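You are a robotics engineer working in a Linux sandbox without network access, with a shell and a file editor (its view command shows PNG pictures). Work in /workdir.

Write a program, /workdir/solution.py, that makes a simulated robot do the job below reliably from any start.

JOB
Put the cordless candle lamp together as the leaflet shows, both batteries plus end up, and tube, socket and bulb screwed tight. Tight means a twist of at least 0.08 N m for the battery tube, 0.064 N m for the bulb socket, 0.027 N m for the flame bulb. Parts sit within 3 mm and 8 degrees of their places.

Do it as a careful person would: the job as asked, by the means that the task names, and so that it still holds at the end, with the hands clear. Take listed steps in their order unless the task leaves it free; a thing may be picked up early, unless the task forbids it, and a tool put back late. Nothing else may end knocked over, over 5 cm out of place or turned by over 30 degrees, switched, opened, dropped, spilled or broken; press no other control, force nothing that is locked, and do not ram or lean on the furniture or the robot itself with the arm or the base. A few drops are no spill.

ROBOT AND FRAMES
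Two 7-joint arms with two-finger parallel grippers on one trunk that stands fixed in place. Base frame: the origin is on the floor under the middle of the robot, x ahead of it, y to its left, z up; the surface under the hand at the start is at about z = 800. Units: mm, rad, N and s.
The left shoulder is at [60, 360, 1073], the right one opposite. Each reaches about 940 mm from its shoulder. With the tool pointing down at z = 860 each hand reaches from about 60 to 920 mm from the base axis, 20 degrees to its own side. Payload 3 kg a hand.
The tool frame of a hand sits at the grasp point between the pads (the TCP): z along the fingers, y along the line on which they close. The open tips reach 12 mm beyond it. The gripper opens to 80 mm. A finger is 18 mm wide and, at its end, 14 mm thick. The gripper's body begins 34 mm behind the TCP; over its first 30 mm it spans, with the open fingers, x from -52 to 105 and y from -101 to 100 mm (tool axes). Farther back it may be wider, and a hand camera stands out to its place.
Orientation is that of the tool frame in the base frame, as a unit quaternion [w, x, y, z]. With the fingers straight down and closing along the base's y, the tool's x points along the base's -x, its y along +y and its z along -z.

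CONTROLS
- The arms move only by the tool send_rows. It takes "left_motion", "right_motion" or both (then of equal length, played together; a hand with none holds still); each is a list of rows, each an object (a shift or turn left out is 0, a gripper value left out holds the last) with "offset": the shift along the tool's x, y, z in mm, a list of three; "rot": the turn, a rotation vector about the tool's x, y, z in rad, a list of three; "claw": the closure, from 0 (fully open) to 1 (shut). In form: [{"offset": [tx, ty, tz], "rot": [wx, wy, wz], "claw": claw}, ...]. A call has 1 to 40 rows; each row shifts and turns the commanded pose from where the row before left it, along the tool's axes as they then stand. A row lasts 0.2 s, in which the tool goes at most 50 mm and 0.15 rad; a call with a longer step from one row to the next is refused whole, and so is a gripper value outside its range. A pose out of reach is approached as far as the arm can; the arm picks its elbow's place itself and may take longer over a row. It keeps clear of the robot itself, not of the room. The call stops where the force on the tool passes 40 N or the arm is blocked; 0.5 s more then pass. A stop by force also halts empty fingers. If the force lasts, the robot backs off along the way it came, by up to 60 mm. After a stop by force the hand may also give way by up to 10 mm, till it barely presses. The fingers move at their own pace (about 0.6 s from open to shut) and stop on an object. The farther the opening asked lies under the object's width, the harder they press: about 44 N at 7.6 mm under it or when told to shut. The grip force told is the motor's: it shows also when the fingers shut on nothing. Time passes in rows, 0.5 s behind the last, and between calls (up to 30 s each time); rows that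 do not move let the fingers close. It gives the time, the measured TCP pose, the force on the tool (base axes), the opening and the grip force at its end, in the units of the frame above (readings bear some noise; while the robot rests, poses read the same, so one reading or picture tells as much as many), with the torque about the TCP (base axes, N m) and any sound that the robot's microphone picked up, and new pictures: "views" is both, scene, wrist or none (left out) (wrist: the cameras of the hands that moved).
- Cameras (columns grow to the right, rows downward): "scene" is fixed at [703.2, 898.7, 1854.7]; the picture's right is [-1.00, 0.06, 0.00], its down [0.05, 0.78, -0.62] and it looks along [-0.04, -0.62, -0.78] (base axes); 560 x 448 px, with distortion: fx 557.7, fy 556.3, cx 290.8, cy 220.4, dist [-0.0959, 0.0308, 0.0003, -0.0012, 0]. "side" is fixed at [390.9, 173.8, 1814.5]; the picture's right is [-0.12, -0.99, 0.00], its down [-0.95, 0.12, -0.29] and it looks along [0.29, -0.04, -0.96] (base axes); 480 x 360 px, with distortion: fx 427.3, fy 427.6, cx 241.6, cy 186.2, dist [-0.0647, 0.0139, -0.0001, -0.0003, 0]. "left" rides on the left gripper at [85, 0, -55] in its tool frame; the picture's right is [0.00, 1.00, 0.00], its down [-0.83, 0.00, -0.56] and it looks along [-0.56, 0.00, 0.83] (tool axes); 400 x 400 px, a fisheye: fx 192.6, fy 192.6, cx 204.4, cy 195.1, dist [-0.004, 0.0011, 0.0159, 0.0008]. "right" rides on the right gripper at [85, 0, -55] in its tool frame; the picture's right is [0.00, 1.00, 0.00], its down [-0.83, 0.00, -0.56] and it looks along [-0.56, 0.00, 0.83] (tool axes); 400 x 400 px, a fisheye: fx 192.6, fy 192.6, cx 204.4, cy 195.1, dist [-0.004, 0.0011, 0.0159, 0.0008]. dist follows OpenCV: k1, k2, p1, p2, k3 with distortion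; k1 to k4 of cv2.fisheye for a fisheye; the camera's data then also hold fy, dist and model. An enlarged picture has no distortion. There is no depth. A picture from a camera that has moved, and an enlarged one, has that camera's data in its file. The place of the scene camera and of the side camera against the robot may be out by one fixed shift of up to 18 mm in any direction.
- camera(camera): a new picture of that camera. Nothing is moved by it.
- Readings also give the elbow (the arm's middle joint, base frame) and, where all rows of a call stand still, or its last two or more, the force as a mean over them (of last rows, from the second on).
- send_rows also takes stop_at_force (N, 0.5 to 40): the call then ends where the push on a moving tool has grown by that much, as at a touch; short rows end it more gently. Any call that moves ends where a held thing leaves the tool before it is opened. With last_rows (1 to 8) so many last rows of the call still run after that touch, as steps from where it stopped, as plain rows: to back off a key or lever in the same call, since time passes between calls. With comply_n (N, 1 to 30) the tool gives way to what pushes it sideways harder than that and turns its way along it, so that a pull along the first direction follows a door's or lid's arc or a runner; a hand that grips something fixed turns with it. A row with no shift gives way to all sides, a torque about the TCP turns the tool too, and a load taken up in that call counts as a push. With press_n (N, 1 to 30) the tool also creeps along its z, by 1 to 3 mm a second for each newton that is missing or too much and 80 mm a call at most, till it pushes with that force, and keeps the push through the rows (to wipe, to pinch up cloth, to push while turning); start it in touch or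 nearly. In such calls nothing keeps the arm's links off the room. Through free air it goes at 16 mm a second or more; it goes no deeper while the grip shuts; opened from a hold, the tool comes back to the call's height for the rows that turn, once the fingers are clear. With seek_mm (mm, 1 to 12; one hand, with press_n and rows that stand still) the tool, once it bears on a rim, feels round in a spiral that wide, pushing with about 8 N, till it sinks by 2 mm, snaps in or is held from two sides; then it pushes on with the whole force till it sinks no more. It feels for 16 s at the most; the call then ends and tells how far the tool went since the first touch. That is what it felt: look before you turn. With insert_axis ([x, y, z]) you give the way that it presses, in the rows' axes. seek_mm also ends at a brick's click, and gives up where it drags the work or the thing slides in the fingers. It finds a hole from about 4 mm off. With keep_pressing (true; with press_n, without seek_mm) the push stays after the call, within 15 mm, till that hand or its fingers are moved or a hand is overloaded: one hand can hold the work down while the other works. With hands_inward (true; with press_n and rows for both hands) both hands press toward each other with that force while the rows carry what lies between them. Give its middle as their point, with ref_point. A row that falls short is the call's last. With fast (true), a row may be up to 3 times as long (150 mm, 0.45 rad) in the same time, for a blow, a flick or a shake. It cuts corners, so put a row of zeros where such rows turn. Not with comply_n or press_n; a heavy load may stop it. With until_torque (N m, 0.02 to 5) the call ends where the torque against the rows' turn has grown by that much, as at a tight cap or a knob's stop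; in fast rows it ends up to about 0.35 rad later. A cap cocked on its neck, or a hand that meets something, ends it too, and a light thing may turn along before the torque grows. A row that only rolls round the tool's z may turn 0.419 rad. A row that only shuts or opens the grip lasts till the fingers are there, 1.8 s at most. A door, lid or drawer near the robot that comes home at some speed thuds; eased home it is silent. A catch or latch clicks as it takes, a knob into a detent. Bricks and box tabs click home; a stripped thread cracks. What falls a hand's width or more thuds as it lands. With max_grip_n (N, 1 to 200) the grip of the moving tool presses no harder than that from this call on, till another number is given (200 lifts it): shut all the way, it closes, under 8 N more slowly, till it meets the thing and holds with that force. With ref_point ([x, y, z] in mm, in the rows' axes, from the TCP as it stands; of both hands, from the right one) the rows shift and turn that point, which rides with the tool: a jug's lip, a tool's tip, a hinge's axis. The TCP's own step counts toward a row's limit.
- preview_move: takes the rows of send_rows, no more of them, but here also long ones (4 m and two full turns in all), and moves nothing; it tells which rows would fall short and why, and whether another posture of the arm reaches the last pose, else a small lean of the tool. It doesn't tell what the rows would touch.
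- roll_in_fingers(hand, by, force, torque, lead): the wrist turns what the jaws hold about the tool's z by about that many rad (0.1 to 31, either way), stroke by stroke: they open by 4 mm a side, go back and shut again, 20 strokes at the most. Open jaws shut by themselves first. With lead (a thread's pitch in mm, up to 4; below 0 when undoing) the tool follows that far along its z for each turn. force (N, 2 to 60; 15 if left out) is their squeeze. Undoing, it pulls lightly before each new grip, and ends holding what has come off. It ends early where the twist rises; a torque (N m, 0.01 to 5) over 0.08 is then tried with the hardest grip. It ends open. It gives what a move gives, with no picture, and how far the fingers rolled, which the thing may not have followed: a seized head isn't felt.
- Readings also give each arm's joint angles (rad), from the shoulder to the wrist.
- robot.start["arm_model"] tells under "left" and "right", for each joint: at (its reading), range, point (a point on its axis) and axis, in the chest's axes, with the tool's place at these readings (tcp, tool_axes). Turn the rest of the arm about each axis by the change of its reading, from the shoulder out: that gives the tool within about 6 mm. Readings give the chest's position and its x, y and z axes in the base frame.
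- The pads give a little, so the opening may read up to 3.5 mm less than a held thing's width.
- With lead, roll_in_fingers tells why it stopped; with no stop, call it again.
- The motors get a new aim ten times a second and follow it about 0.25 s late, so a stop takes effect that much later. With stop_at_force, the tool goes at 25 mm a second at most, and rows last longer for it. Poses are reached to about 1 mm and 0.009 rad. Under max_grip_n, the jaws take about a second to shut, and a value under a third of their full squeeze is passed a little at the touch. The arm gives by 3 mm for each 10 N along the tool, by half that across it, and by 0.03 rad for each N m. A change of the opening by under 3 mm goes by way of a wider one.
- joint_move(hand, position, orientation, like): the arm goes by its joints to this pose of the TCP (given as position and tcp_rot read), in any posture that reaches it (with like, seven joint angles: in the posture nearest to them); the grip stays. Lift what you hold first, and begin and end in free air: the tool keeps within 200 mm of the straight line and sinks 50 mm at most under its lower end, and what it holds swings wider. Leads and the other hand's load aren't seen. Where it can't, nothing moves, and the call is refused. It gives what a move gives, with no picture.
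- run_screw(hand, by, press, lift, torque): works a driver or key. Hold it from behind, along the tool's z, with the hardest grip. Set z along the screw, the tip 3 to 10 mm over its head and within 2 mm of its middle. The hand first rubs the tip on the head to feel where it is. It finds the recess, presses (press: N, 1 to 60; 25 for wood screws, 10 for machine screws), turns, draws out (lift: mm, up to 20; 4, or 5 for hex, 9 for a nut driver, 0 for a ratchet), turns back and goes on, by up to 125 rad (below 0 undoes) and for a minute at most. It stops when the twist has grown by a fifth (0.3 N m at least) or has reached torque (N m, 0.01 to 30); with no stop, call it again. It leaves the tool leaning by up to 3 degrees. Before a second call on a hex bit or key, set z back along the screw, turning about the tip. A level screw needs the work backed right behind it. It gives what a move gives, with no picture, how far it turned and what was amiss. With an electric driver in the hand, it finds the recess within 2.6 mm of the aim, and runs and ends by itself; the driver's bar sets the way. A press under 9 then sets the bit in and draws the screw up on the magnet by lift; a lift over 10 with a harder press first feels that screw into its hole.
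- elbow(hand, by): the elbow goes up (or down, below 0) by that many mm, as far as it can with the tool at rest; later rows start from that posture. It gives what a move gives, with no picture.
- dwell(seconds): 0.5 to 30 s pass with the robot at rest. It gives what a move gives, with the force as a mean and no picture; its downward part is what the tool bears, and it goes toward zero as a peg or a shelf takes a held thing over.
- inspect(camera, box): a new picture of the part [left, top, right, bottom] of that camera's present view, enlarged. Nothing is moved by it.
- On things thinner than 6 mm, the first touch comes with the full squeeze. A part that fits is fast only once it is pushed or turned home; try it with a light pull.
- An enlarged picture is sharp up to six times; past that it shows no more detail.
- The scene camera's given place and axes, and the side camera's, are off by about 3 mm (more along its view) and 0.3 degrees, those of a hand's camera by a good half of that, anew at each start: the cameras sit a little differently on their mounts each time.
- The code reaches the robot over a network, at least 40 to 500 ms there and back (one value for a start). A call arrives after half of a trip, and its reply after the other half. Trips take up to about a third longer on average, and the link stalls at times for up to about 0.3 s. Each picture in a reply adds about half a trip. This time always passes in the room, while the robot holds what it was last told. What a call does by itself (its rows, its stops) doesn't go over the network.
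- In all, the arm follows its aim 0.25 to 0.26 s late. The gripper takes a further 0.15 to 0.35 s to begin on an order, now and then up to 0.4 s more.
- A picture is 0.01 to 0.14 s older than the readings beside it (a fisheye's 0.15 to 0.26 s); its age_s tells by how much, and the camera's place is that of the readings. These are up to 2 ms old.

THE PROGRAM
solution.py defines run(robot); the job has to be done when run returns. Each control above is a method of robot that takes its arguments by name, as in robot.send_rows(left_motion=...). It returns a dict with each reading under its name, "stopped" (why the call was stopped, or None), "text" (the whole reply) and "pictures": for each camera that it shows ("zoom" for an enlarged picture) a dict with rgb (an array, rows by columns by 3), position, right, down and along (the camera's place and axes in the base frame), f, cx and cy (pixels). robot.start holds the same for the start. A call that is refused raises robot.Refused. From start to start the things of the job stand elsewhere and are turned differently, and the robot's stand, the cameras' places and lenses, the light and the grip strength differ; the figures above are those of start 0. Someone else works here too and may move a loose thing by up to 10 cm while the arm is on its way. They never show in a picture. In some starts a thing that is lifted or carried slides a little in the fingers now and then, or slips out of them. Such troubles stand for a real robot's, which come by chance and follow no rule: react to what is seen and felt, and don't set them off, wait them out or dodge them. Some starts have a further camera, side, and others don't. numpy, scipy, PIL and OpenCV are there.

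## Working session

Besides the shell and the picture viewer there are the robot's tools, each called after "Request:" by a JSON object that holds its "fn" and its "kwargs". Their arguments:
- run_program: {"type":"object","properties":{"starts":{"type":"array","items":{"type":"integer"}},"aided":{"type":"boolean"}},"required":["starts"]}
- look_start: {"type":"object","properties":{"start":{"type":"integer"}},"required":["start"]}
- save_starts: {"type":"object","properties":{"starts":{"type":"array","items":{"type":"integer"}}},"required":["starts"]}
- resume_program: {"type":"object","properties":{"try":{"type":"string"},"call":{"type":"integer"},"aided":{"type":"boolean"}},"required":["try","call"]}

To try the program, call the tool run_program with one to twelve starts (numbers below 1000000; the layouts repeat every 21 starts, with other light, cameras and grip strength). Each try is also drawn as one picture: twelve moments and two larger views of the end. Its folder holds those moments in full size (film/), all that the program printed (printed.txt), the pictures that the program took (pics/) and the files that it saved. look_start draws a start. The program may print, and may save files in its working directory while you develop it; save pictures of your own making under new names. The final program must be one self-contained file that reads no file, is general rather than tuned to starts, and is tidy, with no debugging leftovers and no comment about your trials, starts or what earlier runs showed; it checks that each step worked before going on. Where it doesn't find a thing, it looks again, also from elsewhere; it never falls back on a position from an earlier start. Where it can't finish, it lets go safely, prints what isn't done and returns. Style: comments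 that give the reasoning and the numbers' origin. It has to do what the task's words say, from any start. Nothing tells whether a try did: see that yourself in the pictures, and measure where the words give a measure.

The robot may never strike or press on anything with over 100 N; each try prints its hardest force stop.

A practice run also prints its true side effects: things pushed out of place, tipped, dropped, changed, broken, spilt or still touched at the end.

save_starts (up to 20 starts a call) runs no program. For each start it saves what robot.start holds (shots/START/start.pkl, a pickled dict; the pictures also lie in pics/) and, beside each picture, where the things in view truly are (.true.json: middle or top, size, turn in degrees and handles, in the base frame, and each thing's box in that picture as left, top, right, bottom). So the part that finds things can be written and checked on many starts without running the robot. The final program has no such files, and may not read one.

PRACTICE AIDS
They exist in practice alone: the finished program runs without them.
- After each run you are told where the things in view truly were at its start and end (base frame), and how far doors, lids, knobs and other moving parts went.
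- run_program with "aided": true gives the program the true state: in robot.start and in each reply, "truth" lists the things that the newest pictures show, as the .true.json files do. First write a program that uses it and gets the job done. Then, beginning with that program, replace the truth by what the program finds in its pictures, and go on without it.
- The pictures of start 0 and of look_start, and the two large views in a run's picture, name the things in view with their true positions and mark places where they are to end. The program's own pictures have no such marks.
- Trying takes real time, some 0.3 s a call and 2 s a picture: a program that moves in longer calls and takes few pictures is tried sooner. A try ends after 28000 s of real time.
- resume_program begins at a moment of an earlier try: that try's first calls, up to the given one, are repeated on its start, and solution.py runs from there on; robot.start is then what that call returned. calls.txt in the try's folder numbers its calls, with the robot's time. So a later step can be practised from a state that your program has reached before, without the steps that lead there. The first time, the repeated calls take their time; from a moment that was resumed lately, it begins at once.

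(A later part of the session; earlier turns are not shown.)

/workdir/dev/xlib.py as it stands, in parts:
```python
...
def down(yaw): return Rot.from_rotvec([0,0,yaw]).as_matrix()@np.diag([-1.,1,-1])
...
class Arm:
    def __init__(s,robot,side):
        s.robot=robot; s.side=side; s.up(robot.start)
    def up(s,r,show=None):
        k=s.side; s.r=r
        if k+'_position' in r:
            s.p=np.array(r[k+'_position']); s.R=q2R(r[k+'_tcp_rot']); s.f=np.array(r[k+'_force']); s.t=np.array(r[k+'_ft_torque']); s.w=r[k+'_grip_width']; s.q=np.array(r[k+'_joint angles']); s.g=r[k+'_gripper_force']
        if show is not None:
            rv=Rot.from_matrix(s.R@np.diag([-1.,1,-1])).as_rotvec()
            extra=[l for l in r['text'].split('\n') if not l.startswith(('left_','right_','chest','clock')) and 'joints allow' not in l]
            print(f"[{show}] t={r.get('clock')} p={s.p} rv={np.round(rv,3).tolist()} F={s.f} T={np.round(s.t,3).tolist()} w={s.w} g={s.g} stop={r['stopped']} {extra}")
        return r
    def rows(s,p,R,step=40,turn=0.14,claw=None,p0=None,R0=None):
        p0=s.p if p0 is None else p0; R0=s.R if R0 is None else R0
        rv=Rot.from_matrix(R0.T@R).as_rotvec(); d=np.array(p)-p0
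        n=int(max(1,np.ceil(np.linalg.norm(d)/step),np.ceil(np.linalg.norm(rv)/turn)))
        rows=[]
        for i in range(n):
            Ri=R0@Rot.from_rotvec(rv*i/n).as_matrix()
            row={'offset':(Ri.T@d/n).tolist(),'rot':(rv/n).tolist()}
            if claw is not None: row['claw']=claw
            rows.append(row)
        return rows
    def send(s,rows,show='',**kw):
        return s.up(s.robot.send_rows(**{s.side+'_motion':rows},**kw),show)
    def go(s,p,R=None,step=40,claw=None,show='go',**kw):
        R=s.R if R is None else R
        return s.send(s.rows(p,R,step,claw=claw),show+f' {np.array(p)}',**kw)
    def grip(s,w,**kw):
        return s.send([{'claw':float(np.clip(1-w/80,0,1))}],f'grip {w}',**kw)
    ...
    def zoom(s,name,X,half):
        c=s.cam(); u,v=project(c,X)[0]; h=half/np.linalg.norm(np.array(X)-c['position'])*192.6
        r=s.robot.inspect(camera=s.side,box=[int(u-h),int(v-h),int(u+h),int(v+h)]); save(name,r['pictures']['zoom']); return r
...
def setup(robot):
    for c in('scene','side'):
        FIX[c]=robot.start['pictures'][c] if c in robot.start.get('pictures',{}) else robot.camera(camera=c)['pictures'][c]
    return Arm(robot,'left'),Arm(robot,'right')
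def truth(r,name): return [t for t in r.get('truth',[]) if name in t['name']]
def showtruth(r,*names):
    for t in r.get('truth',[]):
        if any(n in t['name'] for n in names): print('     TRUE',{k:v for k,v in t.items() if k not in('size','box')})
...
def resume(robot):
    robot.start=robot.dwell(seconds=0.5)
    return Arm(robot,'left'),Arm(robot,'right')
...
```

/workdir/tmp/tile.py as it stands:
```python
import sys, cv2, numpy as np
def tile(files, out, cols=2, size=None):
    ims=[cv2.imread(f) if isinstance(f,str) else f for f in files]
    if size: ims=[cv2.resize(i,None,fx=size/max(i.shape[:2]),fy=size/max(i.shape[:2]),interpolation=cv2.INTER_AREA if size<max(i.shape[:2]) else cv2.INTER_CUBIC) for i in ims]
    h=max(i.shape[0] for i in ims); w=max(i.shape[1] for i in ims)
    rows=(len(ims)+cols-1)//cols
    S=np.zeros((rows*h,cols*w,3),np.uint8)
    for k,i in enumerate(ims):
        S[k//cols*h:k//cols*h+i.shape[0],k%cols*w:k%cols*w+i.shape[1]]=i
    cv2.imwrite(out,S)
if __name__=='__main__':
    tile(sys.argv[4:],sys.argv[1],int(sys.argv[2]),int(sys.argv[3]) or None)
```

```bash
cd /workdir; cut -c1-250 runs/007_start5/printed.txt | sed 's/ T=\[[^]]*\]//; s/stop=None \[\]//'; cd runs/007_start5; python3 ../../tmp/tile.py ../../tmp/a.png 4 0 b606.png c606.png c757.png sl.png sl2.png ri.png ri1.png ri2.png
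```

```text
[go [ 695.9  -81.7 1010. ]] t=129.3 p=[ 696.6  -82.  1009.8] rv=[-0.006, 0.002, 0.002] F=[-0.3 -0.1 -0.8] w=29.2 g=0.0 
[go [ 606 -380 1010]] t=131.6 p=[ 605.4 -379.7 1008.3] rv=[0.004, -0.004, -0.002] F=[0.6 0.2 0.4] w=32.2 g=0.1 
[go [ 606 -380  880]] t=132.9 p=[ 604.8 -380.7  880.7] rv=[0.0, 0.002, -0.004] F=[-0.5 -0.6  0.2] w=32.2 g=0.1 
[   fine [ 606 -380  848]] t=133.9 p=[ 606.4 -379.5  847.5] rv=[0.0, 0.002, 0.006] F=[ 0.1 -0.2 -0.4] w=32.2 g=0.0 
[   fine [ 606 -380  848]] t=134.9 p=[ 606.  -380.   847.9] rv=[0.0, 0.002, -0.004] F=[0.5 0.8 0.4] w=32.2 g=0.1 
[grip 0] t=136.9 p=[ 606.  -379.9  848. ] rv=[0.0, 0.0, -0.004] F=[0.2 0.1 0.5] w=13.5 g=17.8 
[go [ 606 -380 1010]] t=138.5 p=[ 604.6 -378.8 1008.9] rv=[0.0, 0.004, -0.002] F=[-0.4  0.1 -0.3] w=13.5 g=18.0 
[go [ 694.3  -81.2 1010. ]] t=140.7 p=[ 694.8  -80.9 1011.4] rv=[-0.004, -0.008, 0.002] F=[ 0.4 -0.8  0. ] w=13.5 g=17.7 
[   fine [ 694.3  -81.2 1002. ]] t=141.6 p=[ 693.8  -81.3 1002.1] rv=[0.006, -0.004, 0.002] F=[-0.1 -0.2 -0.9] w=13.5 g=17.8 
[   fine [ 694.3  -81.2 1002. ]] t=142.3 p=[ 693.7  -81.4 1002. ] rv=[0.0, 0.004, 0.002] F=[-0.2  0.2 -0.7] w=13.5 g=17.2 
[   fine [ 694.3  -81.2 1002. ]] t=143.2 p=[ 695.3  -81.6 1002.1] rv=[0.0, 0.004, 0.002] F=[ 0.4  0.  -1.1] w=13.5 g=17.8 
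[   fine [ 694.3  -81.2 1002. ]] t=143.9 p=[ 694.   -81.5 1002.1] rv=[0.0, 0.004, -0.006] F=[-0.1 -0.3  0.1] w=13.5 g=17.5 
[go [694.3 -81.2 964. ]] t=146.3 p=[694.6 -81.1 964.2] rv=[-0.004, -0.004, -0.002] F=[ 1.1 -0.9  0.1] w=13.5 g=17.7 
[grip 24] t=147.5 p=[694.5 -81.1 964.2] rv=[-0.004, -0.004, -0.002] F=[ 0.5  0.8 -0.6] w=24.4 g=0.0 
[go [ 694.3  -81.2 1010. ]] t=148.5 p=[ 693.9  -81.3 1009.3] rv=[0.004, -0.002, -0.002] F=[ 0.1  0.2 -0.7] w=24.4 g=0.1 
     TRUE {'name': 'weighted lamp foot', 'centre': [696.0, -82.0, 820.0], 'yaw': 103.0, 'tilt': 0, 'foot_top_z': [800.0, 840.0]}
     TRUE {'name': 'battery', 'centre': [696.0, -82.0, 873.0], 'yaw': 23.0, 'tilt': 0, 'foot_top_z': [848.0, 898.0]}
     TRUE {'name': 'battery', 'centre': [757.0, -235.0, 825.0], 'yaw': 28.0, 'tilt': 0, 'foot_top_z': [800.0, 850.0]}
     TRUE {'name': 'battery tube', 'centre': [696.0, -82.0, 890.0], 'yaw': 160.0, 'tilt': 0, 'foot_top_z': [830.0, 950.0]}
[go [ 757 -235 1010]] t=150.3 p=[ 757.8 -234.  1009.3] rv=[0.0, 0.006, 0.004] F=[0.  0.8 0.3] w=32.2 g=0.1 
[go [ 757 -235  880]] t=151.8 p=[ 757.3 -236.4  881. ] rv=[-0.004, -0.004, 0.004] F=[ 0.6  1.5 -0.3] w=32.2 g=0.0 
[   fine [ 757 -235  848]] t=152.8 p=[ 757.2 -235.1  847.8] rv=[0.004, 0.002, -0.006] F=[ 0.   0.2 -0.6] w=32.2 g=0.1 
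[   fine [ 757 -235  848]] t=153.6 p=[ 757.3 -235.   848.2] rv=[-0.004, -0.004, 0.004] F=[ 0.1  0.3 -0.2] w=32.2 g=0.1 
[   fine [ 757 -235  848]] t=154.4 p=[ 756.7 -234.   848.2] rv=[0.004, 0.0, 0.004] F=[0.2 0.  0.8] w=32.2 g=0.0 
[   fine [ 757 -235  848]] t=155.2 p=[ 757.1 -235.4  848.1] rv=[0.004, 0.002, -0.006] F=[0.5 0.2 0.1] w=32.2 g=0.0 
[grip 0] t=157.0 p=[ 757.2 -235.4  848.3] rv=[-0.004, -0.006, -0.006] F=[ 0.7 -1.1  0.4] w=13.2 g=17.1 
[go [ 757 -235 1010]] t=158.7 p=[ 757.4 -235.1 1009.3] rv=[-0.002, 0.006, 0.004] F=[ 0.5 -0.5 -0.5] w=13.2 g=16.6 
[go [ 694.3  -81.2 1010. ]] t=160.3 p=[ 695.   -81.8 1011.4] rv=[0.006, -0.002, -0.002] F=[ 0.8 -0.9 -0.1] w=13.2 g=16.6 
[   fine [ 694.3  -81.2 1002. ]] t=161.1 p=[ 694.7  -80.7 1001.7] rv=[0.002, 0.006, -0.002] F=[ 0.8 -0.3  0.4] w=13.2 g=16.9 
[   fine [ 694.3  -81.2 1002. ]] t=161.9 p=[ 694.5  -80.7 1002.2] rv=[-0.008, 0.0, -0.002] F=[-1.   0.8  0.4] w=13.2 g=17.1 
[   fine [ 694.3  -81.2 1002. ]] t=162.7 p=[ 693.6  -81.5 1002.3] rv=[0.0, -0.006, -0.002] F=[-0.4 -0.9  0.3] w=13.2 g=17.0 
[   fine [ 694.3  -81.2 1002. ]] t=163.5 p=[ 694.6  -80.8 1001.1] rv=[0.006, 0.0, -0.002] F=[-0.6 -0.6 -0.3] w=13.2 g=17.5 
[go [694.3 -81.2 964. ]] t=164.8 p=[694.8 -80.9 998.3] rv=[0.006, 0.0, -0.002] F=[-0.1  0.2 -0.2] w=13.3 g=17.7 stop=stopped in row 3 (right hand): the force on the tool changed by as much as was asked; the commanded pose now lies
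[grip 24] t=166.3 p=[694.8 -80.9 998.3] rv=[0.006, 0.0, 0.006] F=[-0.3 -0.7 -0.4] w=24.2 g=0.0 
[go [ 694.3  -81.2 1010. ]] t=167.4 p=[ 694.1  -82.  1009.8] rv=[-0.008, 0.0, -0.002] F=[-0.1  0.1  0.1] w=24.2 g=0.2 
     TRUE {'name': 'weighted lamp foot', 'centre': [696.0, -82.0, 820.0], 'yaw': 103.0, 'tilt': 0, 'foot_top_z': [800.0, 840.0]}
     TRUE {'name': 'battery', 'centre': [696.0, -82.0, 873.0], 'yaw': 23.0, 'tilt': 0, 'foot_top_z': [848.0, 898.0]}
     TRUE {'name': 'battery', 'centre': [704.0, -85.0, 969.0], 'yaw': 21.0, 'tilt': 24, 'foot_top_z': [942.0, 995.0]}
     TRUE {'name': 'battery tube', 'centre': [696.0, -82.0, 890.0], 'yaw': 160.0, 'tilt': 0, 'foot_top_z': [830.0, 950.0]}
[go [ 598   -8 1010]] t=168.9 p=[ 598.1   -7.6 1010.7] rv=[0.002, 0.002, -0.002] F=[-0.5  0.   0.1] w=43.8 g=0.2 
[go [598  -8 920]] t=170.2 p=[598.1  -6.9 920.6] rv=[0.004, 0.006, 0.0] F=[-0.8  0.6 -0.2] w=43.8 g=0.2 
[   fine [598  -8 888]] t=171.1 p=[599.1  -7.4 887.9] rv=[0.002, -0.008, 0.0] F=[0.4 0.  0.2] w=43.8 g=0.0 
[   fine [598  -8 888]] t=171.9 p=[597.7  -8.2 887.4] rv=[-0.006, 0.0, 0.0] F=[-0.1  0.3  0.5] w=43.8 g=0.1 
[   fine [598  -8 888]] t=172.7 p=[597.5  -8.3 888.4] rv=[0.002, 0.006, 0.0] F=[0.7 0.3 0. ] w=43.8 g=0.0 
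[   fine [598  -8 888]] t=173.5 p=[598.2  -8.7 887.7] rv=[0.002, -0.008, 0.0] F=[0.2 0.1 0.4] w=43.8 g=0.1 
[grip 0] t=175.5 p=[598.3  -8.8 887.9] rv=[0.002, -0.008, 0.0] F=[-1.1 -0.1 -0.7] w=24.7 g=19.3 
[go [ 598   -8 1060]] t=177.2 p=[ 597.6   -7.8 1060.1] rv=[0.0, 0.002, 0.0] F=[ 0.3 -1.  -0.4] w=24.7 g=18.8 
[go [ 694.3  -81.2 1060. ]] t=178.6 p=[ 694.8  -80.9 1060. ] rv=[0.0, 0.002, 0.0] F=[0.3 0.7 0.4] w=24.7 g=19.5 stop=None ['heard: thud']
[   fine [ 694.3  -81.2 1045. ]] t=179.5 p=[ 695.1  -81.4 1044.5] rv=[0.0, 0.0, 0.0] F=[ 0.5  0.  -0.5] w=24.7 g=19.6 
[   fine [ 694.3  -81.2 1045. ]] t=180.3 p=[ 693.9  -81.  1045.2] rv=[0.0, 0.0, 0.0] F=[ 0.2  0.7 -0.6] w=24.7 g=18.5 
[   fine [ 694.3  -81.2 1045. ]] t=181.2 p=[ 694.3  -80.7 1045.5] rv=[0.0, 0.0, 0.0] F=[0.9 1.1 0.9] w=24.7 g=18.8 
[   fine [ 694.3  -81.2 1045. ]] t=182.0 p=[ 694.8  -82.1 1044.5] rv=[0.0, 0.0, 0.0] F=[-0.3  0.4  0.1] w=24.7 g=19.3 
[go [694.3 -81.2 925. ]] t=183.5 p=[ 695.   -81.9 1037.9] rv=[0.0, 0.0, 0.0] F=[-1.1  0.1 -0.7] w=24.7 g=19.4 stop=stopped in row 3 (right hand): the force on the tool changed by as much as was asked; the commanded pose now lie
[grip 36] t=184.7 p=[ 695.   -81.9 1037.9] rv=[0.0, 0.0, 0.0] F=[-0.7 -0.8 -0.5] w=35.8 g=0.0 
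[go [ 694.3  -81.2 1010. ]] t=185.8 p=[ 694.   -80.7 1009.7] rv=[-0.002, 0.002, 0.0] F=[-0.8 -0.2  0.3] w=35.8 g=0.0 
     TRUE {'name': 'weighted lamp foot', 'centre': [696.0, -82.0, 820.0], 'yaw': 103.0, 'tilt': 0, 'foot_top_z': [800.0, 840.0]}
     TRUE {'name': 'battery', 'centre': [696.0, -82.0, 873.0], 'yaw': 23.0, 'tilt': 0, 'foot_top_z': [848.0, 898.0]}
     TRUE {'name': 'battery', 'centre': [817.0, -103.0, 807.0], 'yaw': -33.0, 'tilt': 90, 'foot_top_z': [797.0, 817.0]}
     TRUE {'name': 'candle sleeve', 'centre': [654.0, -160.0, 813.0], 'yaw': 66.0, 'tilt': 90, 'foot_top_z': [795.0, 830.0]}
     TRUE {'name': 'battery tube', 'centre': [696.0, -82.0, 890.0], 'yaw': 160.0, 'tilt': 0, 'foot_top_z': [830.0, 950.0]}
[go [ 582 -133 1010]] t=187.8 p=[ 581.7 -133.2 1009.8] rv=[0.0, -0.002, 0.002] F=[0.8 0.6 0. ] w=80.1 g=0.1 
[go [ 582 -133  850]] t=189.3 p=[ 582.8 -133.8  850.7] rv=[0.0, 0.0, 0.002] F=[-0.1 -0.1  0.7] w=80.1 g=0.0 
[   fine [ 582 -133  814]] t=190.3 p=[ 583.3 -132.5  823.8] rv=[-0.004, -0.002, 0.002] F=[0.6 0.2 1.4] w=80.1 g=0.1 stop=stopped in row 1 (right hand): the force on the tool passed its limit at 40 N (the readings are from after
[   fine [ 582 -133  814]] t=191.1 p=[ 583.8 -132.2  821.4] rv=[-0.026, -0.012, 0.0] F=[-0.6  0.3 15.7] w=80.1 g=0.0 stop=None ['stops so far: 1, the hardest at 40 N']
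[   fine [ 582 -133  814]] t=191.9 p=[ 584.1 -132.7  821. ] rv=[-0.028, -0.02, 0.0] F=[ 0.2  0.6 29. ] w=80.1 g=0.0 stop=None ['stops so far: 1, the hardest at 40 N']
[   fine [ 582 -133  814]] t=193.0 p=[ 586.3 -135.   822. ] rv=[-0.036, -0.014, -0.004] F=[ 0.3 -0.7  2.3] w=80.1 g=0.1 stop=stopped in row 1 (right hand): the force on the tool passed its limit at 43 N (the readings are from a
[grip 0] t=195.4 p=[ 585.6 -132.7  822.8] rv=[-0.026, -0.006, 0.002] F=[ 0.4 -0.1  5.1] w=51.6 g=18.4 stop=None ['stops so far: 2, the hardest at 43 N']
[go [ 582 -133  990]] t=197.0 p=[ 581.8 -134.3  987.9] rv=[0.008, -0.002, -0.004] F=[ 0.1 -0.3 -1.1] w=51.6 g=19.4 stop=None ['stops so far: 2, the hardest at 43 N']
[go [694.3 -81.2 990. ]] t=198.6 p=[694.3 -81.7 990.3] rv=[0.006, 0.002, -0.004] F=[-0.2  0.6 -0.6] w=51.6 g=18.3 stop=None ['stops so far: 2, the hardest at 43 N']
[   fine [694.3 -81.2 970. ]] t=199.4 p=[694.1 -81.4 970.3] rv=[-0.002, -0.006, 0.006] F=[-0.4 -0.1 -0.4] w=51.6 g=18.9 stop=None ['stops so far: 2, the hardest at 43 N']
[   fine [694.3 -81.2 970. ]] t=200.2 p=[694.6 -80.9 970.4] rv=[-0.006, 0.002, -0.004] F=[0.7 0.1 0.2] w=51.6 g=18.1 stop=None ['stops so far: 2, the hardest at 43 N']
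[   fine [694.3 -81.2 970. ]] t=201.2 p=[694.1 -81.1 969. ] rv=[0.006, 0.002, -0.004] F=[-0.2 -0.7  1.1] w=51.6 g=18.6 stop=None ['stops so far: 2, the hardest at 43 N']
[   fine [694.3 -81.2 970. ]] t=202.0 p=[694.1 -81.2 970.1] rv=[-0.002, -0.004, 0.006] F=[0.1 0.8 0.6] w=51.6 g=18.5 stop=None ['stops so far: 2, the hardest at 43 N']
[go [694.3 -81.2 922. ]] t=204.8 p=[694.6 -81.2 922.9] rv=[0.0, 0.008, 0.006] F=[ 2.8 -0.6  1.3] w=51.6 g=18.6 stop=None ['stops so far: 2, the hardest at 43 N']
[grip 64] t=206.6 p=[694.1 -80.8 922.5] rv=[0.0, 0.006, -0.004] F=[ 0.7  0.3 -0.3] w=64.5 g=0.1 stop=None ['stops so far: 2, the hardest at 43 N']
[go [ 694.3  -81.2 1010. ]] t=207.8 p=[ 694.2  -81.5 1009.2] rv=[-0.002, -0.004, 0.006] F=[ 0.2  0.  -0.7] w=64.5 g=0.1 stop=None ['stops so far: 2, the hardest at 43 N']
     TRUE {'name': 'weighted lamp foot', 'centre': [696.0, -82.0, 820.0], 'yaw': 103.0, 'tilt': 0, 'foot_top_z': [800.0, 840.0]}
     TRUE {'name': 'candle sleeve', 'centre': [654.0, -159.0, 813.0], 'yaw': 66.0, 'tilt': 90, 'foot_top_z': [795.0, 830.0]}
     TRUE {'name': 'holly ring', 'centre': [693.0, -81.0, 852.0], 'yaw': -95.0, 'tilt': 0, 'foot_top_z': [844.0, 861.0]}
```

View /workdir/tmp/a.png

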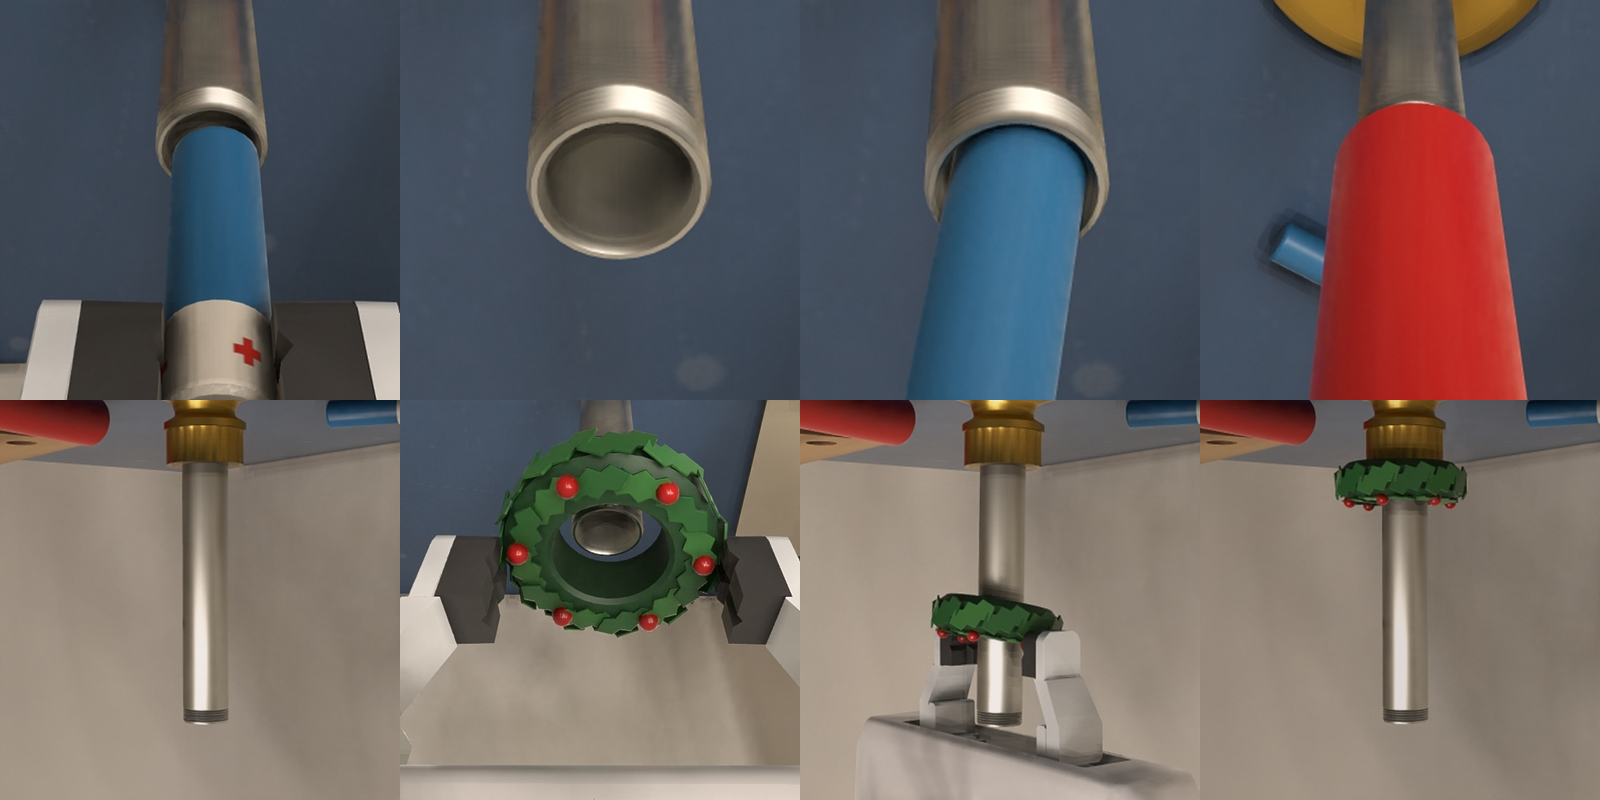

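```bash
cd /workdir; cat > dev/x1.py <<'E'
def run(robot):
    L,R=setup(robot)
    R.go([650,-50,1010],down(0))
    def st(tag,rows,**kw):
        R.send(rows,None,**kw)
        rv=Rot.from_matrix(R.R@np.diag([-1.,1,-1])).as_rotvec()
        print(f'{tag:8s}',R.p,np.round(rv*1000).astype(int).tolist(),np.round(R.q,3).tolist())
    for i in range(2): st('zero',[{}])
    for i in range(5): st('x+.2',[{'offset':[-.2,0,0]}])
    for i in range(5): st('x-.2',[{'offset':[.2,0,0]}])
    for i in range(4): st('y+.3',[{'offset':[0,.3,0]}])
    for i in range(4): st('y-.3',[{'offset':[0,-.3,0]}])
    for i in range(6): st('down2',[{'offset':[0,0,2]}])
    for i in range(3): st('dn2x.5',[{'offset':[-.5,0,2]}])
    for i in range(3): st('dn2y.5',[{'offset':[0,.5,2]}])
    for i in range(3): st('dn2y-.5',[{'offset':[0,-.5,2]}])
    for i in range(3): st('dn2sf',[{'offset':[0,0,2]}],stop_at_force=4)
    for i in range(3): st('up2',[{'offset':[0,0,-2]}])
    for i in range(3): st('dn2still',[{'offset':[0,0,2]},{},{},{}])
    for i in range(4): st('rx2',[{'rot':[0.002,0,0]}])
    for i in range(4): st('rx-2',[{'rot':[-0.002,0,0]}])
    print(robot.preview_move(right_motion=[{'offset':[-300,0,0]},{'offset':[300,0,0],'rot':[0,0,-3.14]}]))
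E
cat dev/xlib.py dev/x1.py > solution.py
```

```text
(no output)
```

Request:
{"fn": "run_program", "kwargs": {"starts": [5]}}

```text
start 5: the program ran to its end; ended at 48 s after 54 calls; force stops 0; side effects: none; picture: runs/008_start5/film.png
truly, at the start (base frame, mm): weighted lamp foot middle [694.0, -80.0, 820.0], turned 140.0 degrees; battery middle [606.0, -380.0, 825.0], turned 35.0 degrees; battery middle [757.0, -235.0, 825.0], turned 28.0 degrees; candle sleeve middle [598.0, -8.0, 848.0], turned -86.0 degrees; holly ring middle [582.0, -133.0, 808.0], turned -93.0 degrees; battery tube middle [578.0, 98.0, 860.0], turned -167.0 degrees; bulb socket middle [641.0, 187.0, 811.0], turned 104.0 degrees; flame bulb middle [596.0, -207.0, 829.0], turned 53.0 degrees; leaflet middle [787.0, 229.0, 933.0], turned -88.0 degrees; drilled parts block middle [680.0, -300.0, 810.0], turned -90.0 degrees; top wrapping sideboard drawer middle [674.0, 250.0, 630.0], slid to 0.0 (shut 0.0, open 308.0)
truly, at the end (base frame, mm): weighted lamp foot middle [694.0, -80.0, 820.0], turned 140.0 degrees; battery middle [606.0, -380.0, 825.0], turned 35.0 degrees; battery middle [757.0, -235.0, 825.0], turned 28.0 degrees; candle sleeve middle [598.0, -8.0, 848.0], turned -86.0 degrees; holly ring middle [582.0, -133.0, 808.0], turned -93.0 degrees; battery tube middle [578.0, 98.0, 860.0], turned -167.0 degrees; bulb socket middle [641.0, 187.0, 811.0], turned 104.0 degrees; flame bulb middle [596.0, -207.0, 829.0], turned 53.0 degrees; leaflet middle [787.0, 229.0, 933.0], turned -88.0 degrees; drilled parts block middle [680.0, -300.0, 810.0], turned -90.0 degrees; top wrapping sideboard drawer middle [674.0, 250.0, 630.0], slid to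 0.0 (shut 0.0, open 308.0)
truly, parts that move: top wrapping sideboard drawer slides from 0 (shut) to 308 (open) mm: 0 at the start, 0 to 0 on the way, 0 at the end
6 -49.7 992.1] [0, 0, -2] [0.255, 0.447, 0.267, 1.674, -0.133, 1.038, 0.564]
dn2y.5   [651.3 -49.7 989.8] [0, 0, -2] [0.255, 0.45, 0.267, 1.676, -0.134, 1.035, 0.565]
dn2y.5   [651.6 -49.6 987.5] [0, 0, -2] [0.255, 0.452, 0.265, 1.677, -0.134, 1.03, 0.565]
dn2y.5   [651.3 -48.9 986.6] [0, 0, 0] [0.257, 0.456, 0.265, 1.676, -0.136, 1.028, 0.567]
dn2y-.5  [651.5 -49.  984.1] [0, 0, -2] [0.257, 0.457, 0.265, 1.679, -0.136, 1.023, 0.567]
dn2y-.5  [651.9 -49.  982.5] [0, 0, -2] [0.257, 0.459, 0.265, 1.681, -0.136, 1.019, 0.567]
dn2y-.5  [651.4 -49.9 980.9] [0, 0, 0] [0.255, 0.459, 0.264, 1.684, -0.136, 1.014, 0.567]
dn2sf    [651.5 -50.3 978.3] [0, 0, -2] [0.257, 0.463, 0.264, 1.686, -0.138, 1.011, 0.567]
dn2sf    [650.9 -49.3 976.2] [0, 0, 0] [0.257, 0.464, 0.264, 1.689, -0.138, 1.005, 0.569]
dn2sf    [650.8 -49.3 974.2] [0, 0, 0] [0.257, 0.468, 0.264, 1.691, -0.14, 1.002, 0.569]
up2      [651.7 -50.2 976.4] [0, 0, 0] [0.257, 0.464, 0.264, 1.689, -0.138, 1.005, 0.567]
up2      [651.4 -50.2 978.8] [0, 0, 0] [0.257, 0.461, 0.264, 1.688, -0.138, 1.011, 0.567]
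up2      [651.3 -50.3 979.5] [0, 0, 0] [0.257, 0.461, 0.264, 1.686, -0.136, 1.012, 0.565]
dn2still [651.3 -50.1 978.3] [0, 0, 0] [0.257, 0.463, 0.264, 1.688, -0.138, 1.011, 0.567]
dn2still [651.6 -50.  976.2] [0, 0, 0] [0.257, 0.466, 0.262, 1.689, -0.138, 1.005, 0.567]
dn2still [651.4 -50.1 974.2] [0, 0, 0] [0.257, 0.468, 0.262, 1.691, -0.14, 1.002, 0.567]
rx2      [651.5 -50.1 974.2] [0, 0, 0] [0.257, 0.468, 0.262, 1.691, -0.14, 1.002, 0.567]
rx2      [651.5 -50.1 974.2] [0, 0, 0] [0.257, 0.468, 0.262, 1.691, -0.14, 1.002, 0.567]
rx2      [651.4 -50.1 974.2] [0, 0, 0] [0.257, 0.468, 0.262, 1.691, -0.14, 1.002, 0.567]
rx2      [651.  -49.9 973.9] [-10, 2, -2] [0.262, 0.469, 0.258, 1.684, -0.147, 1.012, 0.574]
rx-2     [650.9 -49.7 974.3] [-8, 0, -2] [0.262, 0.469, 0.26, 1.688, -0.145, 1.009, 0.574]
rx-2     [650.9 -49.7 974.3] [-8, 2, -2] [0.262, 0.469, 0.26, 1.686, -0.145, 1.009, 0.574]
rx-2     [650.9 -49.7 974.3] [-8, 0, -2] [0.262, 0.469, 0.26, 1.686, -0.145, 1.009, 0.574]
rx-2     [651.5 -49.8 974.4] [0, 0, -2] [0.257, 0.468, 0.262, 1.691, -0.138, 1.002, 0.567]
{'stopped': None, 'text': 'right hand would fall short: row 1, 2 (row 1: the arm is stretched; short by 154.0 mm and 0.0 rad; another posture of the arm reaches the last pose)', 'right hand would fall short': 'row 1, 2 (row 1: the arm is stretched; short by 154.0 mm and 0.0 rad; another posture of the arm reaches the last pose)', 'pictures': {}}
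```

```bash
cd /workdir; head -c 4500 runs/008_start5/printed.txt
```

```text
[go [ 650  -50 1010]] t=3.0 p=[ 649.9  -51.1 1011.5] rv=[0.0, 0.0, -0.002] F=[-0.7  0.1 -0.9] T=[-0.03, 0.04, 0.01] w=80.0 g=0.0 stop=None []
zero     [ 649.7  -49.7 1009.7] [0, 0, 0] [0.251, 0.426, 0.272, 1.66, -0.126, 1.075, 0.562]
zero     [ 649.8  -49.8 1009.9] [0, 0, 0] [0.251, 0.426, 0.272, 1.66, -0.126, 1.073, 0.562]
x+.2     [ 649.8  -49.8 1009.9] [0, 0, 0] [0.251, 0.426, 0.272, 1.66, -0.126, 1.073, 0.562]
x+.2     [ 649.8  -49.8 1009.9] [0, 0, 0] [0.251, 0.426, 0.272, 1.66, -0.126, 1.073, 0.562]
x+.2     [ 650.5  -49.1 1009.9] [0, 0, 0] [0.253, 0.429, 0.272, 1.655, -0.127, 1.077, 0.562]
x+.2     [ 650.6  -49.2 1010. ] [0, 0, 0] [0.253, 0.428, 0.272, 1.655, -0.127, 1.075, 0.562]
x+.2     [ 650.6  -49.2 1010. ] [0, 0, 0] [0.253, 0.429, 0.272, 1.655, -0.127, 1.075, 0.562]
x-.2     [ 650.6  -49.2 1010. ] [0, 0, 0] [0.253, 0.429, 0.272, 1.655, -0.127, 1.075, 0.562]
x-.2     [ 650.6  -49.2 1010. ] [0, 0, 0] [0.253, 0.429, 0.272, 1.655, -0.127, 1.075, 0.562]
x-.2     [ 649.9  -49.7 1010.3] [0, 0, 0] [0.251, 0.426, 0.272, 1.66, -0.126, 1.073, 0.562]
x-.2     [ 649.9  -49.7 1010.2] [0, 0, 0] [0.251, 0.426, 0.272, 1.66, -0.126, 1.073, 0.562]
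x-.2     [ 649.9  -49.7 1010.2] [0, 0, 0] [0.251, 0.426, 0.272, 1.66, -0.126, 1.073, 0.562]
y+.3     [ 649.9  -49.7 1010.2] [0, 0, 0] [0.251, 0.426, 0.272, 1.66, -0.126, 1.073, 0.562]
y+.3     [ 649.9  -49.7 1010.2] [0, 0, 0] [0.251, 0.426, 0.272, 1.66, -0.126, 1.073, 0.562]
y+.3     [ 649.9  -49.7 1010.2] [0, 0, 0] [0.251, 0.426, 0.272, 1.66, -0.126, 1.073, 0.562]
y+.3     [ 649.8  -48.3 1010. ] [0, 0, 0] [0.255, 0.428, 0.272, 1.655, -0.127, 1.075, 0.564]
y-.3     [ 649.8  -48.4 1010.1] [0, 0, 0] [0.253, 0.428, 0.272, 1.656, -0.127, 1.075, 0.564]
y-.3     [ 649.8  -49.9 1010.4] [0, 0, 0] [0.251, 0.426, 0.272, 1.66, -0.126, 1.073, 0.562]
y-.3     [ 649.8  -49.8 1010.3] [0, 0, 0] [0.251, 0.426, 0.272, 1.66, -0.126, 1.073, 0.562]
y-.3     [ 649.8  -49.8 1010.3] [0, 0, 0] [0.251, 0.426, 0.272, 1.66, -0.126, 1.073, 0.562]
down2    [ 650.5  -50.8 1007.9] [0, 0, 0] [0.251, 0.428, 0.271, 1.662, -0.127, 1.07, 0.56]
down2    [ 650.3  -50.2 1006.5] [0, 0, 0] [0.251, 0.429, 0.271, 1.663, -0.127, 1.066, 0.562]
down2    [ 649.9  -49.4 1004.4] [0, 0, 0] [0.253, 0.431, 0.271, 1.665, -0.127, 1.063, 0.564]
down2    [ 649.7  -49.5 1002.6] [0, 0, 0] [0.253, 0.433, 0.271, 1.669, -0.129, 1.058, 0.564]
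down2    [ 649.7  -49.5 1000.4] [0, 0, 0] [0.253, 0.435, 0.269, 1.67, -0.129, 1.054, 0.564]
down2    [649.6 -49.5 998.4] [0, 0, 0] [0.253, 0.436, 0.269, 1.672, -0.131, 1.049, 0.564]
dn2x.5   [650.6 -50.7 996.2] [0, 0, -2] [0.253, 0.44, 0.269, 1.674, -0.131, 1.045, 0.562]
dn2x.5   [651.3 -49.7 994.2] [0, 0, -2] [0.255, 0.445, 0.267, 1.67, -0.133, 1.044, 0.564]
dn2x.5   [651.6 -49.7 992.1] [0, 0, -2] [0.255, 0.447, 0.267, 1.674, -0.133, 1.038, 0.564]
dn2y.5   [651.3 -49.7 989.8] [0, 0, -2] [0.255, 0.45, 0.267, 1.676, -0.134, 1.035, 0.565]
dn2y.5   [651.6 -49.6 987.5] [0, 0, -2] [0.255, 0.452, 0.265, 1.677, -0.134, 1.03, 0.565]
dn2y.5   [651.3 -48.9 986.6] [0, 0, 0] [0.257, 0.456, 0.265, 1.676, -0.136, 1.028, 0.567]
dn2y-.5  [651.5 -49.  984.1] [0, 0, -2] [0.257, 0.457, 0.265, 1.679, -0.136, 1.023, 0.567]
dn2y-.5  [651.9 -49.  982.5] [0, 0, -2] [0.257, 0.459, 0.265, 1.681, -0.136, 1.019, 0.567]
dn2y-.5  [651.4 -49.9 980.9] [0, 0, 0] [0.255, 0.459, 0.264, 1.684, -0.136, 1.014, 0.567]
dn2sf    [651.5 -50.3 978.3] [0, 0, -2] [0.257, 0.463, 0.264, 1.686, -0.138, 1.011, 0.567]
dn2sf    [650.9 -49.3 976.2] [0, 0, 0] [0.257, 0.464, 0.264, 1.689, -0.138, 1.005, 0.569]
dn2sf    [650.8 -49.3 974.2] [0, 0, 0] [0.257, 0.468, 0.264, 1.691, -0.14, 1.002, 0.569]
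up2      [651.7 -50.2 976.4] [0, 0, 0] [0.257, 0.464, 0.264, 1.689, -0.138, 1.005, 0.567]
up2      [651.4 -50.2 978.8] [0, 0, 0] [0.257, 0.461, 0.264, 1.688, -0.138, 1.011, 0.567]
up2      [651.3 -50.3 979.5] [0, 0, 0] [0.257, 0.461, 0.264, 1.686, -0.136, 1.012, 0.565]
dn2still [651.3 -50.1 978.3] [0, 0, 0] [0.257, 0.463, 0.264, 1.688, -0.138, 1.011, 0.567]
dn2still [651.6 -50.  976.2] [0, 0, 0] [0.257, 0.466, 0.262, 1.689, -0.138, 1.005, 0.567]
dn2still [651.4 -50.1 974.2] [0, 0, 0] [0.257, 0.468, 0.262, 1.691, -0.14, 1.002, 0.567]
rx2      [651.5 -50.1 974.2] [0, 0, 0] [0.257, 0.468, 0.262, 1.691, -0.14, 1.002, 0.567]
rx2      [651.5 -50.1 974.2] [0, 0, 0] [0.257, 0.468, 0.262, 1.691, -0.14, 1.002, 0.567]
rx2      [651.4 -50.1 974.2] [0, 0, 0] [0.257, 0.468, 0.262, 1.691, -0.14, 1.002, 0.567]
rx2      [651.  -49.9 973.9] [-10, 2, -2] [0.262, 0.469, 0.258, 1.684,
```

```bash
cd /workdir; python3 - <<'E'
s=open('dev/xlib.py').read()
s=s.replace("s.robot=robot; s.side=side; s.up(robot.start)","s.robot=robot; s.side=side; s.up(robot.start); s.sync()\n    def sync(s): s.cp=s.p.copy(); s.cR=s.R.copy()")
s=s.replace("p0=s.p if p0 is None else p0; R0=s.R if R0 is None else R0","p0=s.cp if p0 is None else p0; R0=s.cR if R0 is None else R0")
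s=s.replace("""        return s.up(s.robot.send_rows(**{s.side+'_motion':rows},**kw),show)
""","""        r=s.up(s.robot.send_rows(**{s.side+'_motion':rows},**kw),show)
        for row in rows:
            s.cp=s.cp+s.cR@np.array(row.get('offset',[0,0,0.])); s.cR=s.cR@Rot.from_rotvec(row.get('rot',[0,0,0.])).as_matrix()
        if r['stopped'] or 'press_n' in kw or 'reach' in r['text']:
            s.cp=s.p.copy()
            if Rot.from_matrix(s.cR.T@s.R).magnitude()>0.012: s.cR=s.R.copy()
        return r
    def roll(s,**kw):
        r=s.up(s.robot.roll_in_fingers(hand=s.side,**kw),f'roll {kw}'); s.sync(); return r
""")
s=s.replace("R=s.R if R is None else R\n        return s.send(s.rows(p,R,step,claw=claw),","R=s.cR if R is None else R\n        return s.send(s.rows(p,R,step,claw=claw)+([] if 'stop_at_force' in kw else [{}]),")
s=s.replace("""stop={r['stopped']} {extra}")""","""{[e[:150] for e in extra if 'stops so far' not in e]}")""")
open('dev/xlib.py','w').write(s)
E
cat > dev/x1.py <<'E'
def run(robot):
    L,R=resume(robot)
    R.go([R.p[0],R.p[1],1010],down(0),views='wrist')
    ax=np.array(truth(R.r,'foot')[0]['centre'][:2]); print(ax)
    for b,z,off in (([606,-380],846,[2,0]),([757,-235],846,[0,2.5])):
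        R.go([*b,1010],down(0),claw=0.6,show='')
        R.go([*b,z],down(0),step=30)
        R.grip(0,max_grip_n=30)
        R.go([*b,1010],down(0))
        R.go([*(ax+off),1010],down(0))
        R.go([*(ax+off),1000],down(0))
        R.go([*(ax+off),964],down(0),step=5,stop_at_force=3)
        if R.r['stopped']:
            R.send([{}]*2,'seek',press_n=6,seek_mm=4)
            showtruth(R.zoom(f'b{b[0]}',[*ax,960],30),'battery','foot')
            R.go([*R.p[:2],964],down(0),step=5,stop_at_force=5)
        if R.p[2]>970: return
        R.grip(24)
        R.go([*ax,1010],down(0))
        showtruth(R.zoom(f'c{b[0]}',[*ax,950],20),'battery','foot')
    b=[598,-8]
    R.go([*b,1010],down(0),claw=0.45)
    R.go([*b,886],down(0))
    R.grip(0,max_grip_n=30)
    R.go([*b,1060],down(0))
    R.go([*ax,1060],down(0))
    R.go([*(ax+[-1.5,-1.5]),1042],down(0))
    R.go([*(ax+[-1.5,-1.5]),925],down(0),step=5,stop_at_force=3)
    if R.p[2]>1000:
        R.send([{}]*2,'seek',press_n=6,seek_mm=4)
        R.go([*R.p[:2],925],down(0),step=5,stop_at_force=5)
    if R.p[2]>970: return
    R.grip(36)
    R.go([*ax,1010],down(0))
    showtruth(L.zoom(f'sl2',[*ax,900],80),'sleeve','battery','foot')
    b=[582,-133]
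    R.go([*b,1010],down(0.9),claw=0.1)
    R.go([*b,900],down(0.9))
    R.go([*b,813.5],down(0.9),step=5,stop_at_force=5)
    R.grip(0,max_grip_n=20)
    R.go([*b,990],down(0.9))
    R.go([*ax,990],down(0))
    R.go([*ax,965],down(0))
    R.zoom(f'ri',[*ax,960],40)
    R.go([*ax,922],down(0),step=5,stop_at_force=4)
    if R.p[2]>930:
        R.send([{}]*2,'seek',press_n=6,seek_mm=4)
        R.go([*R.p[:2],922],down(0),step=5,stop_at_force=5)
    if R.p[2]>930: return
    R.grip(64)
    R.go([*ax,1010],down(0))
    showtruth(L.zoom(f'ri2',[*ax,900],80),'ring','sleeve','foot')
E
cat dev/xlib.py dev/x1.py > solution.py
```

```text
(no output)
```

Request:
{"fn": "resume_program", "kwargs": {"try": "005_start5", "call": 28, "aided": true}}

```text
start 5: the program ran to its end; ended at 242 s after 54 calls; force stops 0; side effects: none; picture: runs/009_start5/film.png
truly, at the start (base frame, mm): weighted lamp foot middle [694.0, -80.0, 820.0], turned 140.0 degrees; battery middle [606.0, -380.0, 825.0], turned 35.0 degrees; battery middle [757.0, -235.0, 825.0], turned 28.0 degrees; candle sleeve middle [598.0, -8.0, 848.0], turned -86.0 degrees; holly ring middle [582.0, -133.0, 808.0], turned -93.0 degrees; battery tube middle [578.0, 98.0, 860.0], turned -167.0 degrees; bulb socket middle [641.0, 187.0, 811.0], turned 104.0 degrees; flame bulb middle [596.0, -207.0, 829.0], turned 53.0 degrees; leaflet middle [787.0, 229.0, 933.0], turned -88.0 degrees; drilled parts block middle [680.0, -300.0, 810.0], turned -90.0 degrees; top wrapping sideboard drawer middle [674.0, 250.0, 630.0], slid to 0.0 (shut 0.0, open 308.0)
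truly, at the end (base frame, mm): weighted lamp foot middle [696.0, -82.0, 820.0], turned 103.0 degrees; battery middle [697.0, -82.0, 873.0], turned 37.0 degrees; battery middle [697.0, -83.0, 923.0], turned 26.0 degrees; candle sleeve middle [696.0, -82.0, 892.0], turned -84.0 degrees; holly ring middle [697.0, -82.0, 852.0], turned -144.0 degrees; battery tube middle [696.0, -82.0, 890.0], turned 160.0 degrees; bulb socket middle [641.0, 187.0, 811.0], turned 104.0 degrees; flame bulb middle [596.0, -207.0, 829.0], turned 53.0 degrees; leaflet middle [787.0, 229.0, 933.0], turned -88.0 degrees; drilled parts block middle [680.0, -300.0, 810.0], turned -90.0 degrees; top wrapping sideboard drawer middle [674.0, 250.0, 630.0], slid to 0.0 (shut 0.0, open 308.0)
truly, parts that move: top wrapping sideboard drawer slides from 0 (shut) to 308 (open) mm: 0 at the start, 0 to 0 on the way, 0 at the end; right wrapping sideboard door turns from 0 (shut) to 108 (open) degrees: 0 at the start, 0 to 0 on the way, 0 at the end
6.0, -81.0, 923.0], 'yaw': 22.0, 'tilt': 0, 'foot_top_z': [898.0, 948.0]}
     TRUE {'name': 'candle sleeve', 'centre': [697.0, -82.0, 892.0], 'yaw': -86.0, 'tilt': 0, 'foot_top_z': [844.0, 940.0]}
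     TRUE {'name': 'battery tube', 'centre': [696.0, -82.0, 890.0], 'yaw': 160.0, 'tilt': 0, 'foot_top_z': [830.0, 950.0]}
[go [ 582 -133 1010]] t=203.6 p=[ 580.5 -134.1 1008.1] rv=[0.002, -0.006, 0.902] F=[ 0.  -0.8  0.7] T=[0.0, 0.02, 0.01] w=71.5 g=0.0 []
[go [ 582 -133  900]] t=205.0 p=[ 582.1 -131.9  899.2] rv=[0.002, -0.004, 0.9] F=[ 0.  -0.3  0. ] T=[-0.02, -0.01, 0.01] w=71.5 g=0.1 []
[go [ 582.  -133.   813.5]] t=209.2 p=[ 582.8 -132.5  812.6] rv=[0.002, -0.004, 0.9] F=[-0.1  0.2  0.1] T=[-0.01, -0.01, 0.0] w=71.5 g=0.1 []
[grip 0] t=211.2 p=[ 582.8 -132.5  812.6] rv=[0.002, -0.004, 0.9] F=[-0.3  0.1 -0.2] T=[0.0, -0.03, -0.04] w=51.7 g=19.2 []
[go [ 582 -133  990]] t=213.0 p=[ 580.1 -133.1  989.7] rv=[0.002, -0.012, 0.9] F=[-0.8 -0.8 -0.3] T=[-0.04, 0.02, 0.0] w=51.7 g=18.5 []
[go [696. -82. 990.]] t=215.2 p=[694.7 -82.  990. ] rv=[0.004, -0.008, 0.0] F=[-0.6 -0.9  0.1] T=[0.0, 0.03, -0.01] w=51.7 g=19.4 []
[go [696. -82. 965.]] t=216.3 p=[694.9 -82.  965.2] rv=[0.004, -0.008, 0.002] F=[ 0.  -0.3 -0.4] T=[0.02, 0.03, -0.03] w=51.7 g=19.1 []
[go [696. -82. 922.]] t=217.9 p=[695.2 -82.1 951.4] rv=[0.004, -0.008, 0.002] F=[0.1 0.3 0.4] T=[0.0, 0.0, -0.01] w=51.7 g=19.3 ["stopped in row 5 (right hand): the force on the tool changed by as much as was asked; the commanded pose now lies on the row's line, as far along as t"]
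[seek] t=237.9 p=[696.  -82.1 916.5] rv=[0.006, -0.012, 0.0] F=[ 1.  -3.2  6.5] T=[0.04, 0.01, -0.03] w=51.7 g=19.4 ['the right tool went since the first touch: [-0.2, -0.4, 0.6]']
[go [696.  -82.1 922. ]] t=238.9 p=[695.  -80.7 917.5] rv=[-0.004, 0.002, 0.0] F=[ 1.4 -0.7 -0.8] T=[-0.01, 0.0, 0.01] w=51.7 g=19.6 []
[grip 64] t=240.1 p=[694.4 -80.1 918.6] rv=[-0.004, 0.002, 0.0] F=[ 0.2 -0.2  0.4] T=[0.02, -0.04, -0.01] w=63.3 g=0.0 []
[go [ 696.  -82. 1010.]] t=241.5 p=[ 695.4  -79.8 1006.3] rv=[-0.004, 0.002, 0.0] F=[ 0.8 -1.   0.3] T=[0.01, 0.0, -0.03] w=63.3 g=0.1 []
     TRUE {'name': 'weighted lamp foot', 'centre': [696.0, -82.0, 820.0], 'yaw': 103.0, 'tilt': 0, 'foot_top_z': [800.0, 840.0]}
     TRUE {'name': 'candle sleeve', 'centre': [696.0, -82.0, 892.0], 'yaw': -84.0, 'tilt': 0, 'foot_top_z': [844.0, 940.0]}
     TRUE {'name': 'holly ring', 'centre': [697.0, -82.0, 852.0], 'yaw': -144.0, 'tilt': 0, 'foot_top_z': [844.0, 861.0]}
```

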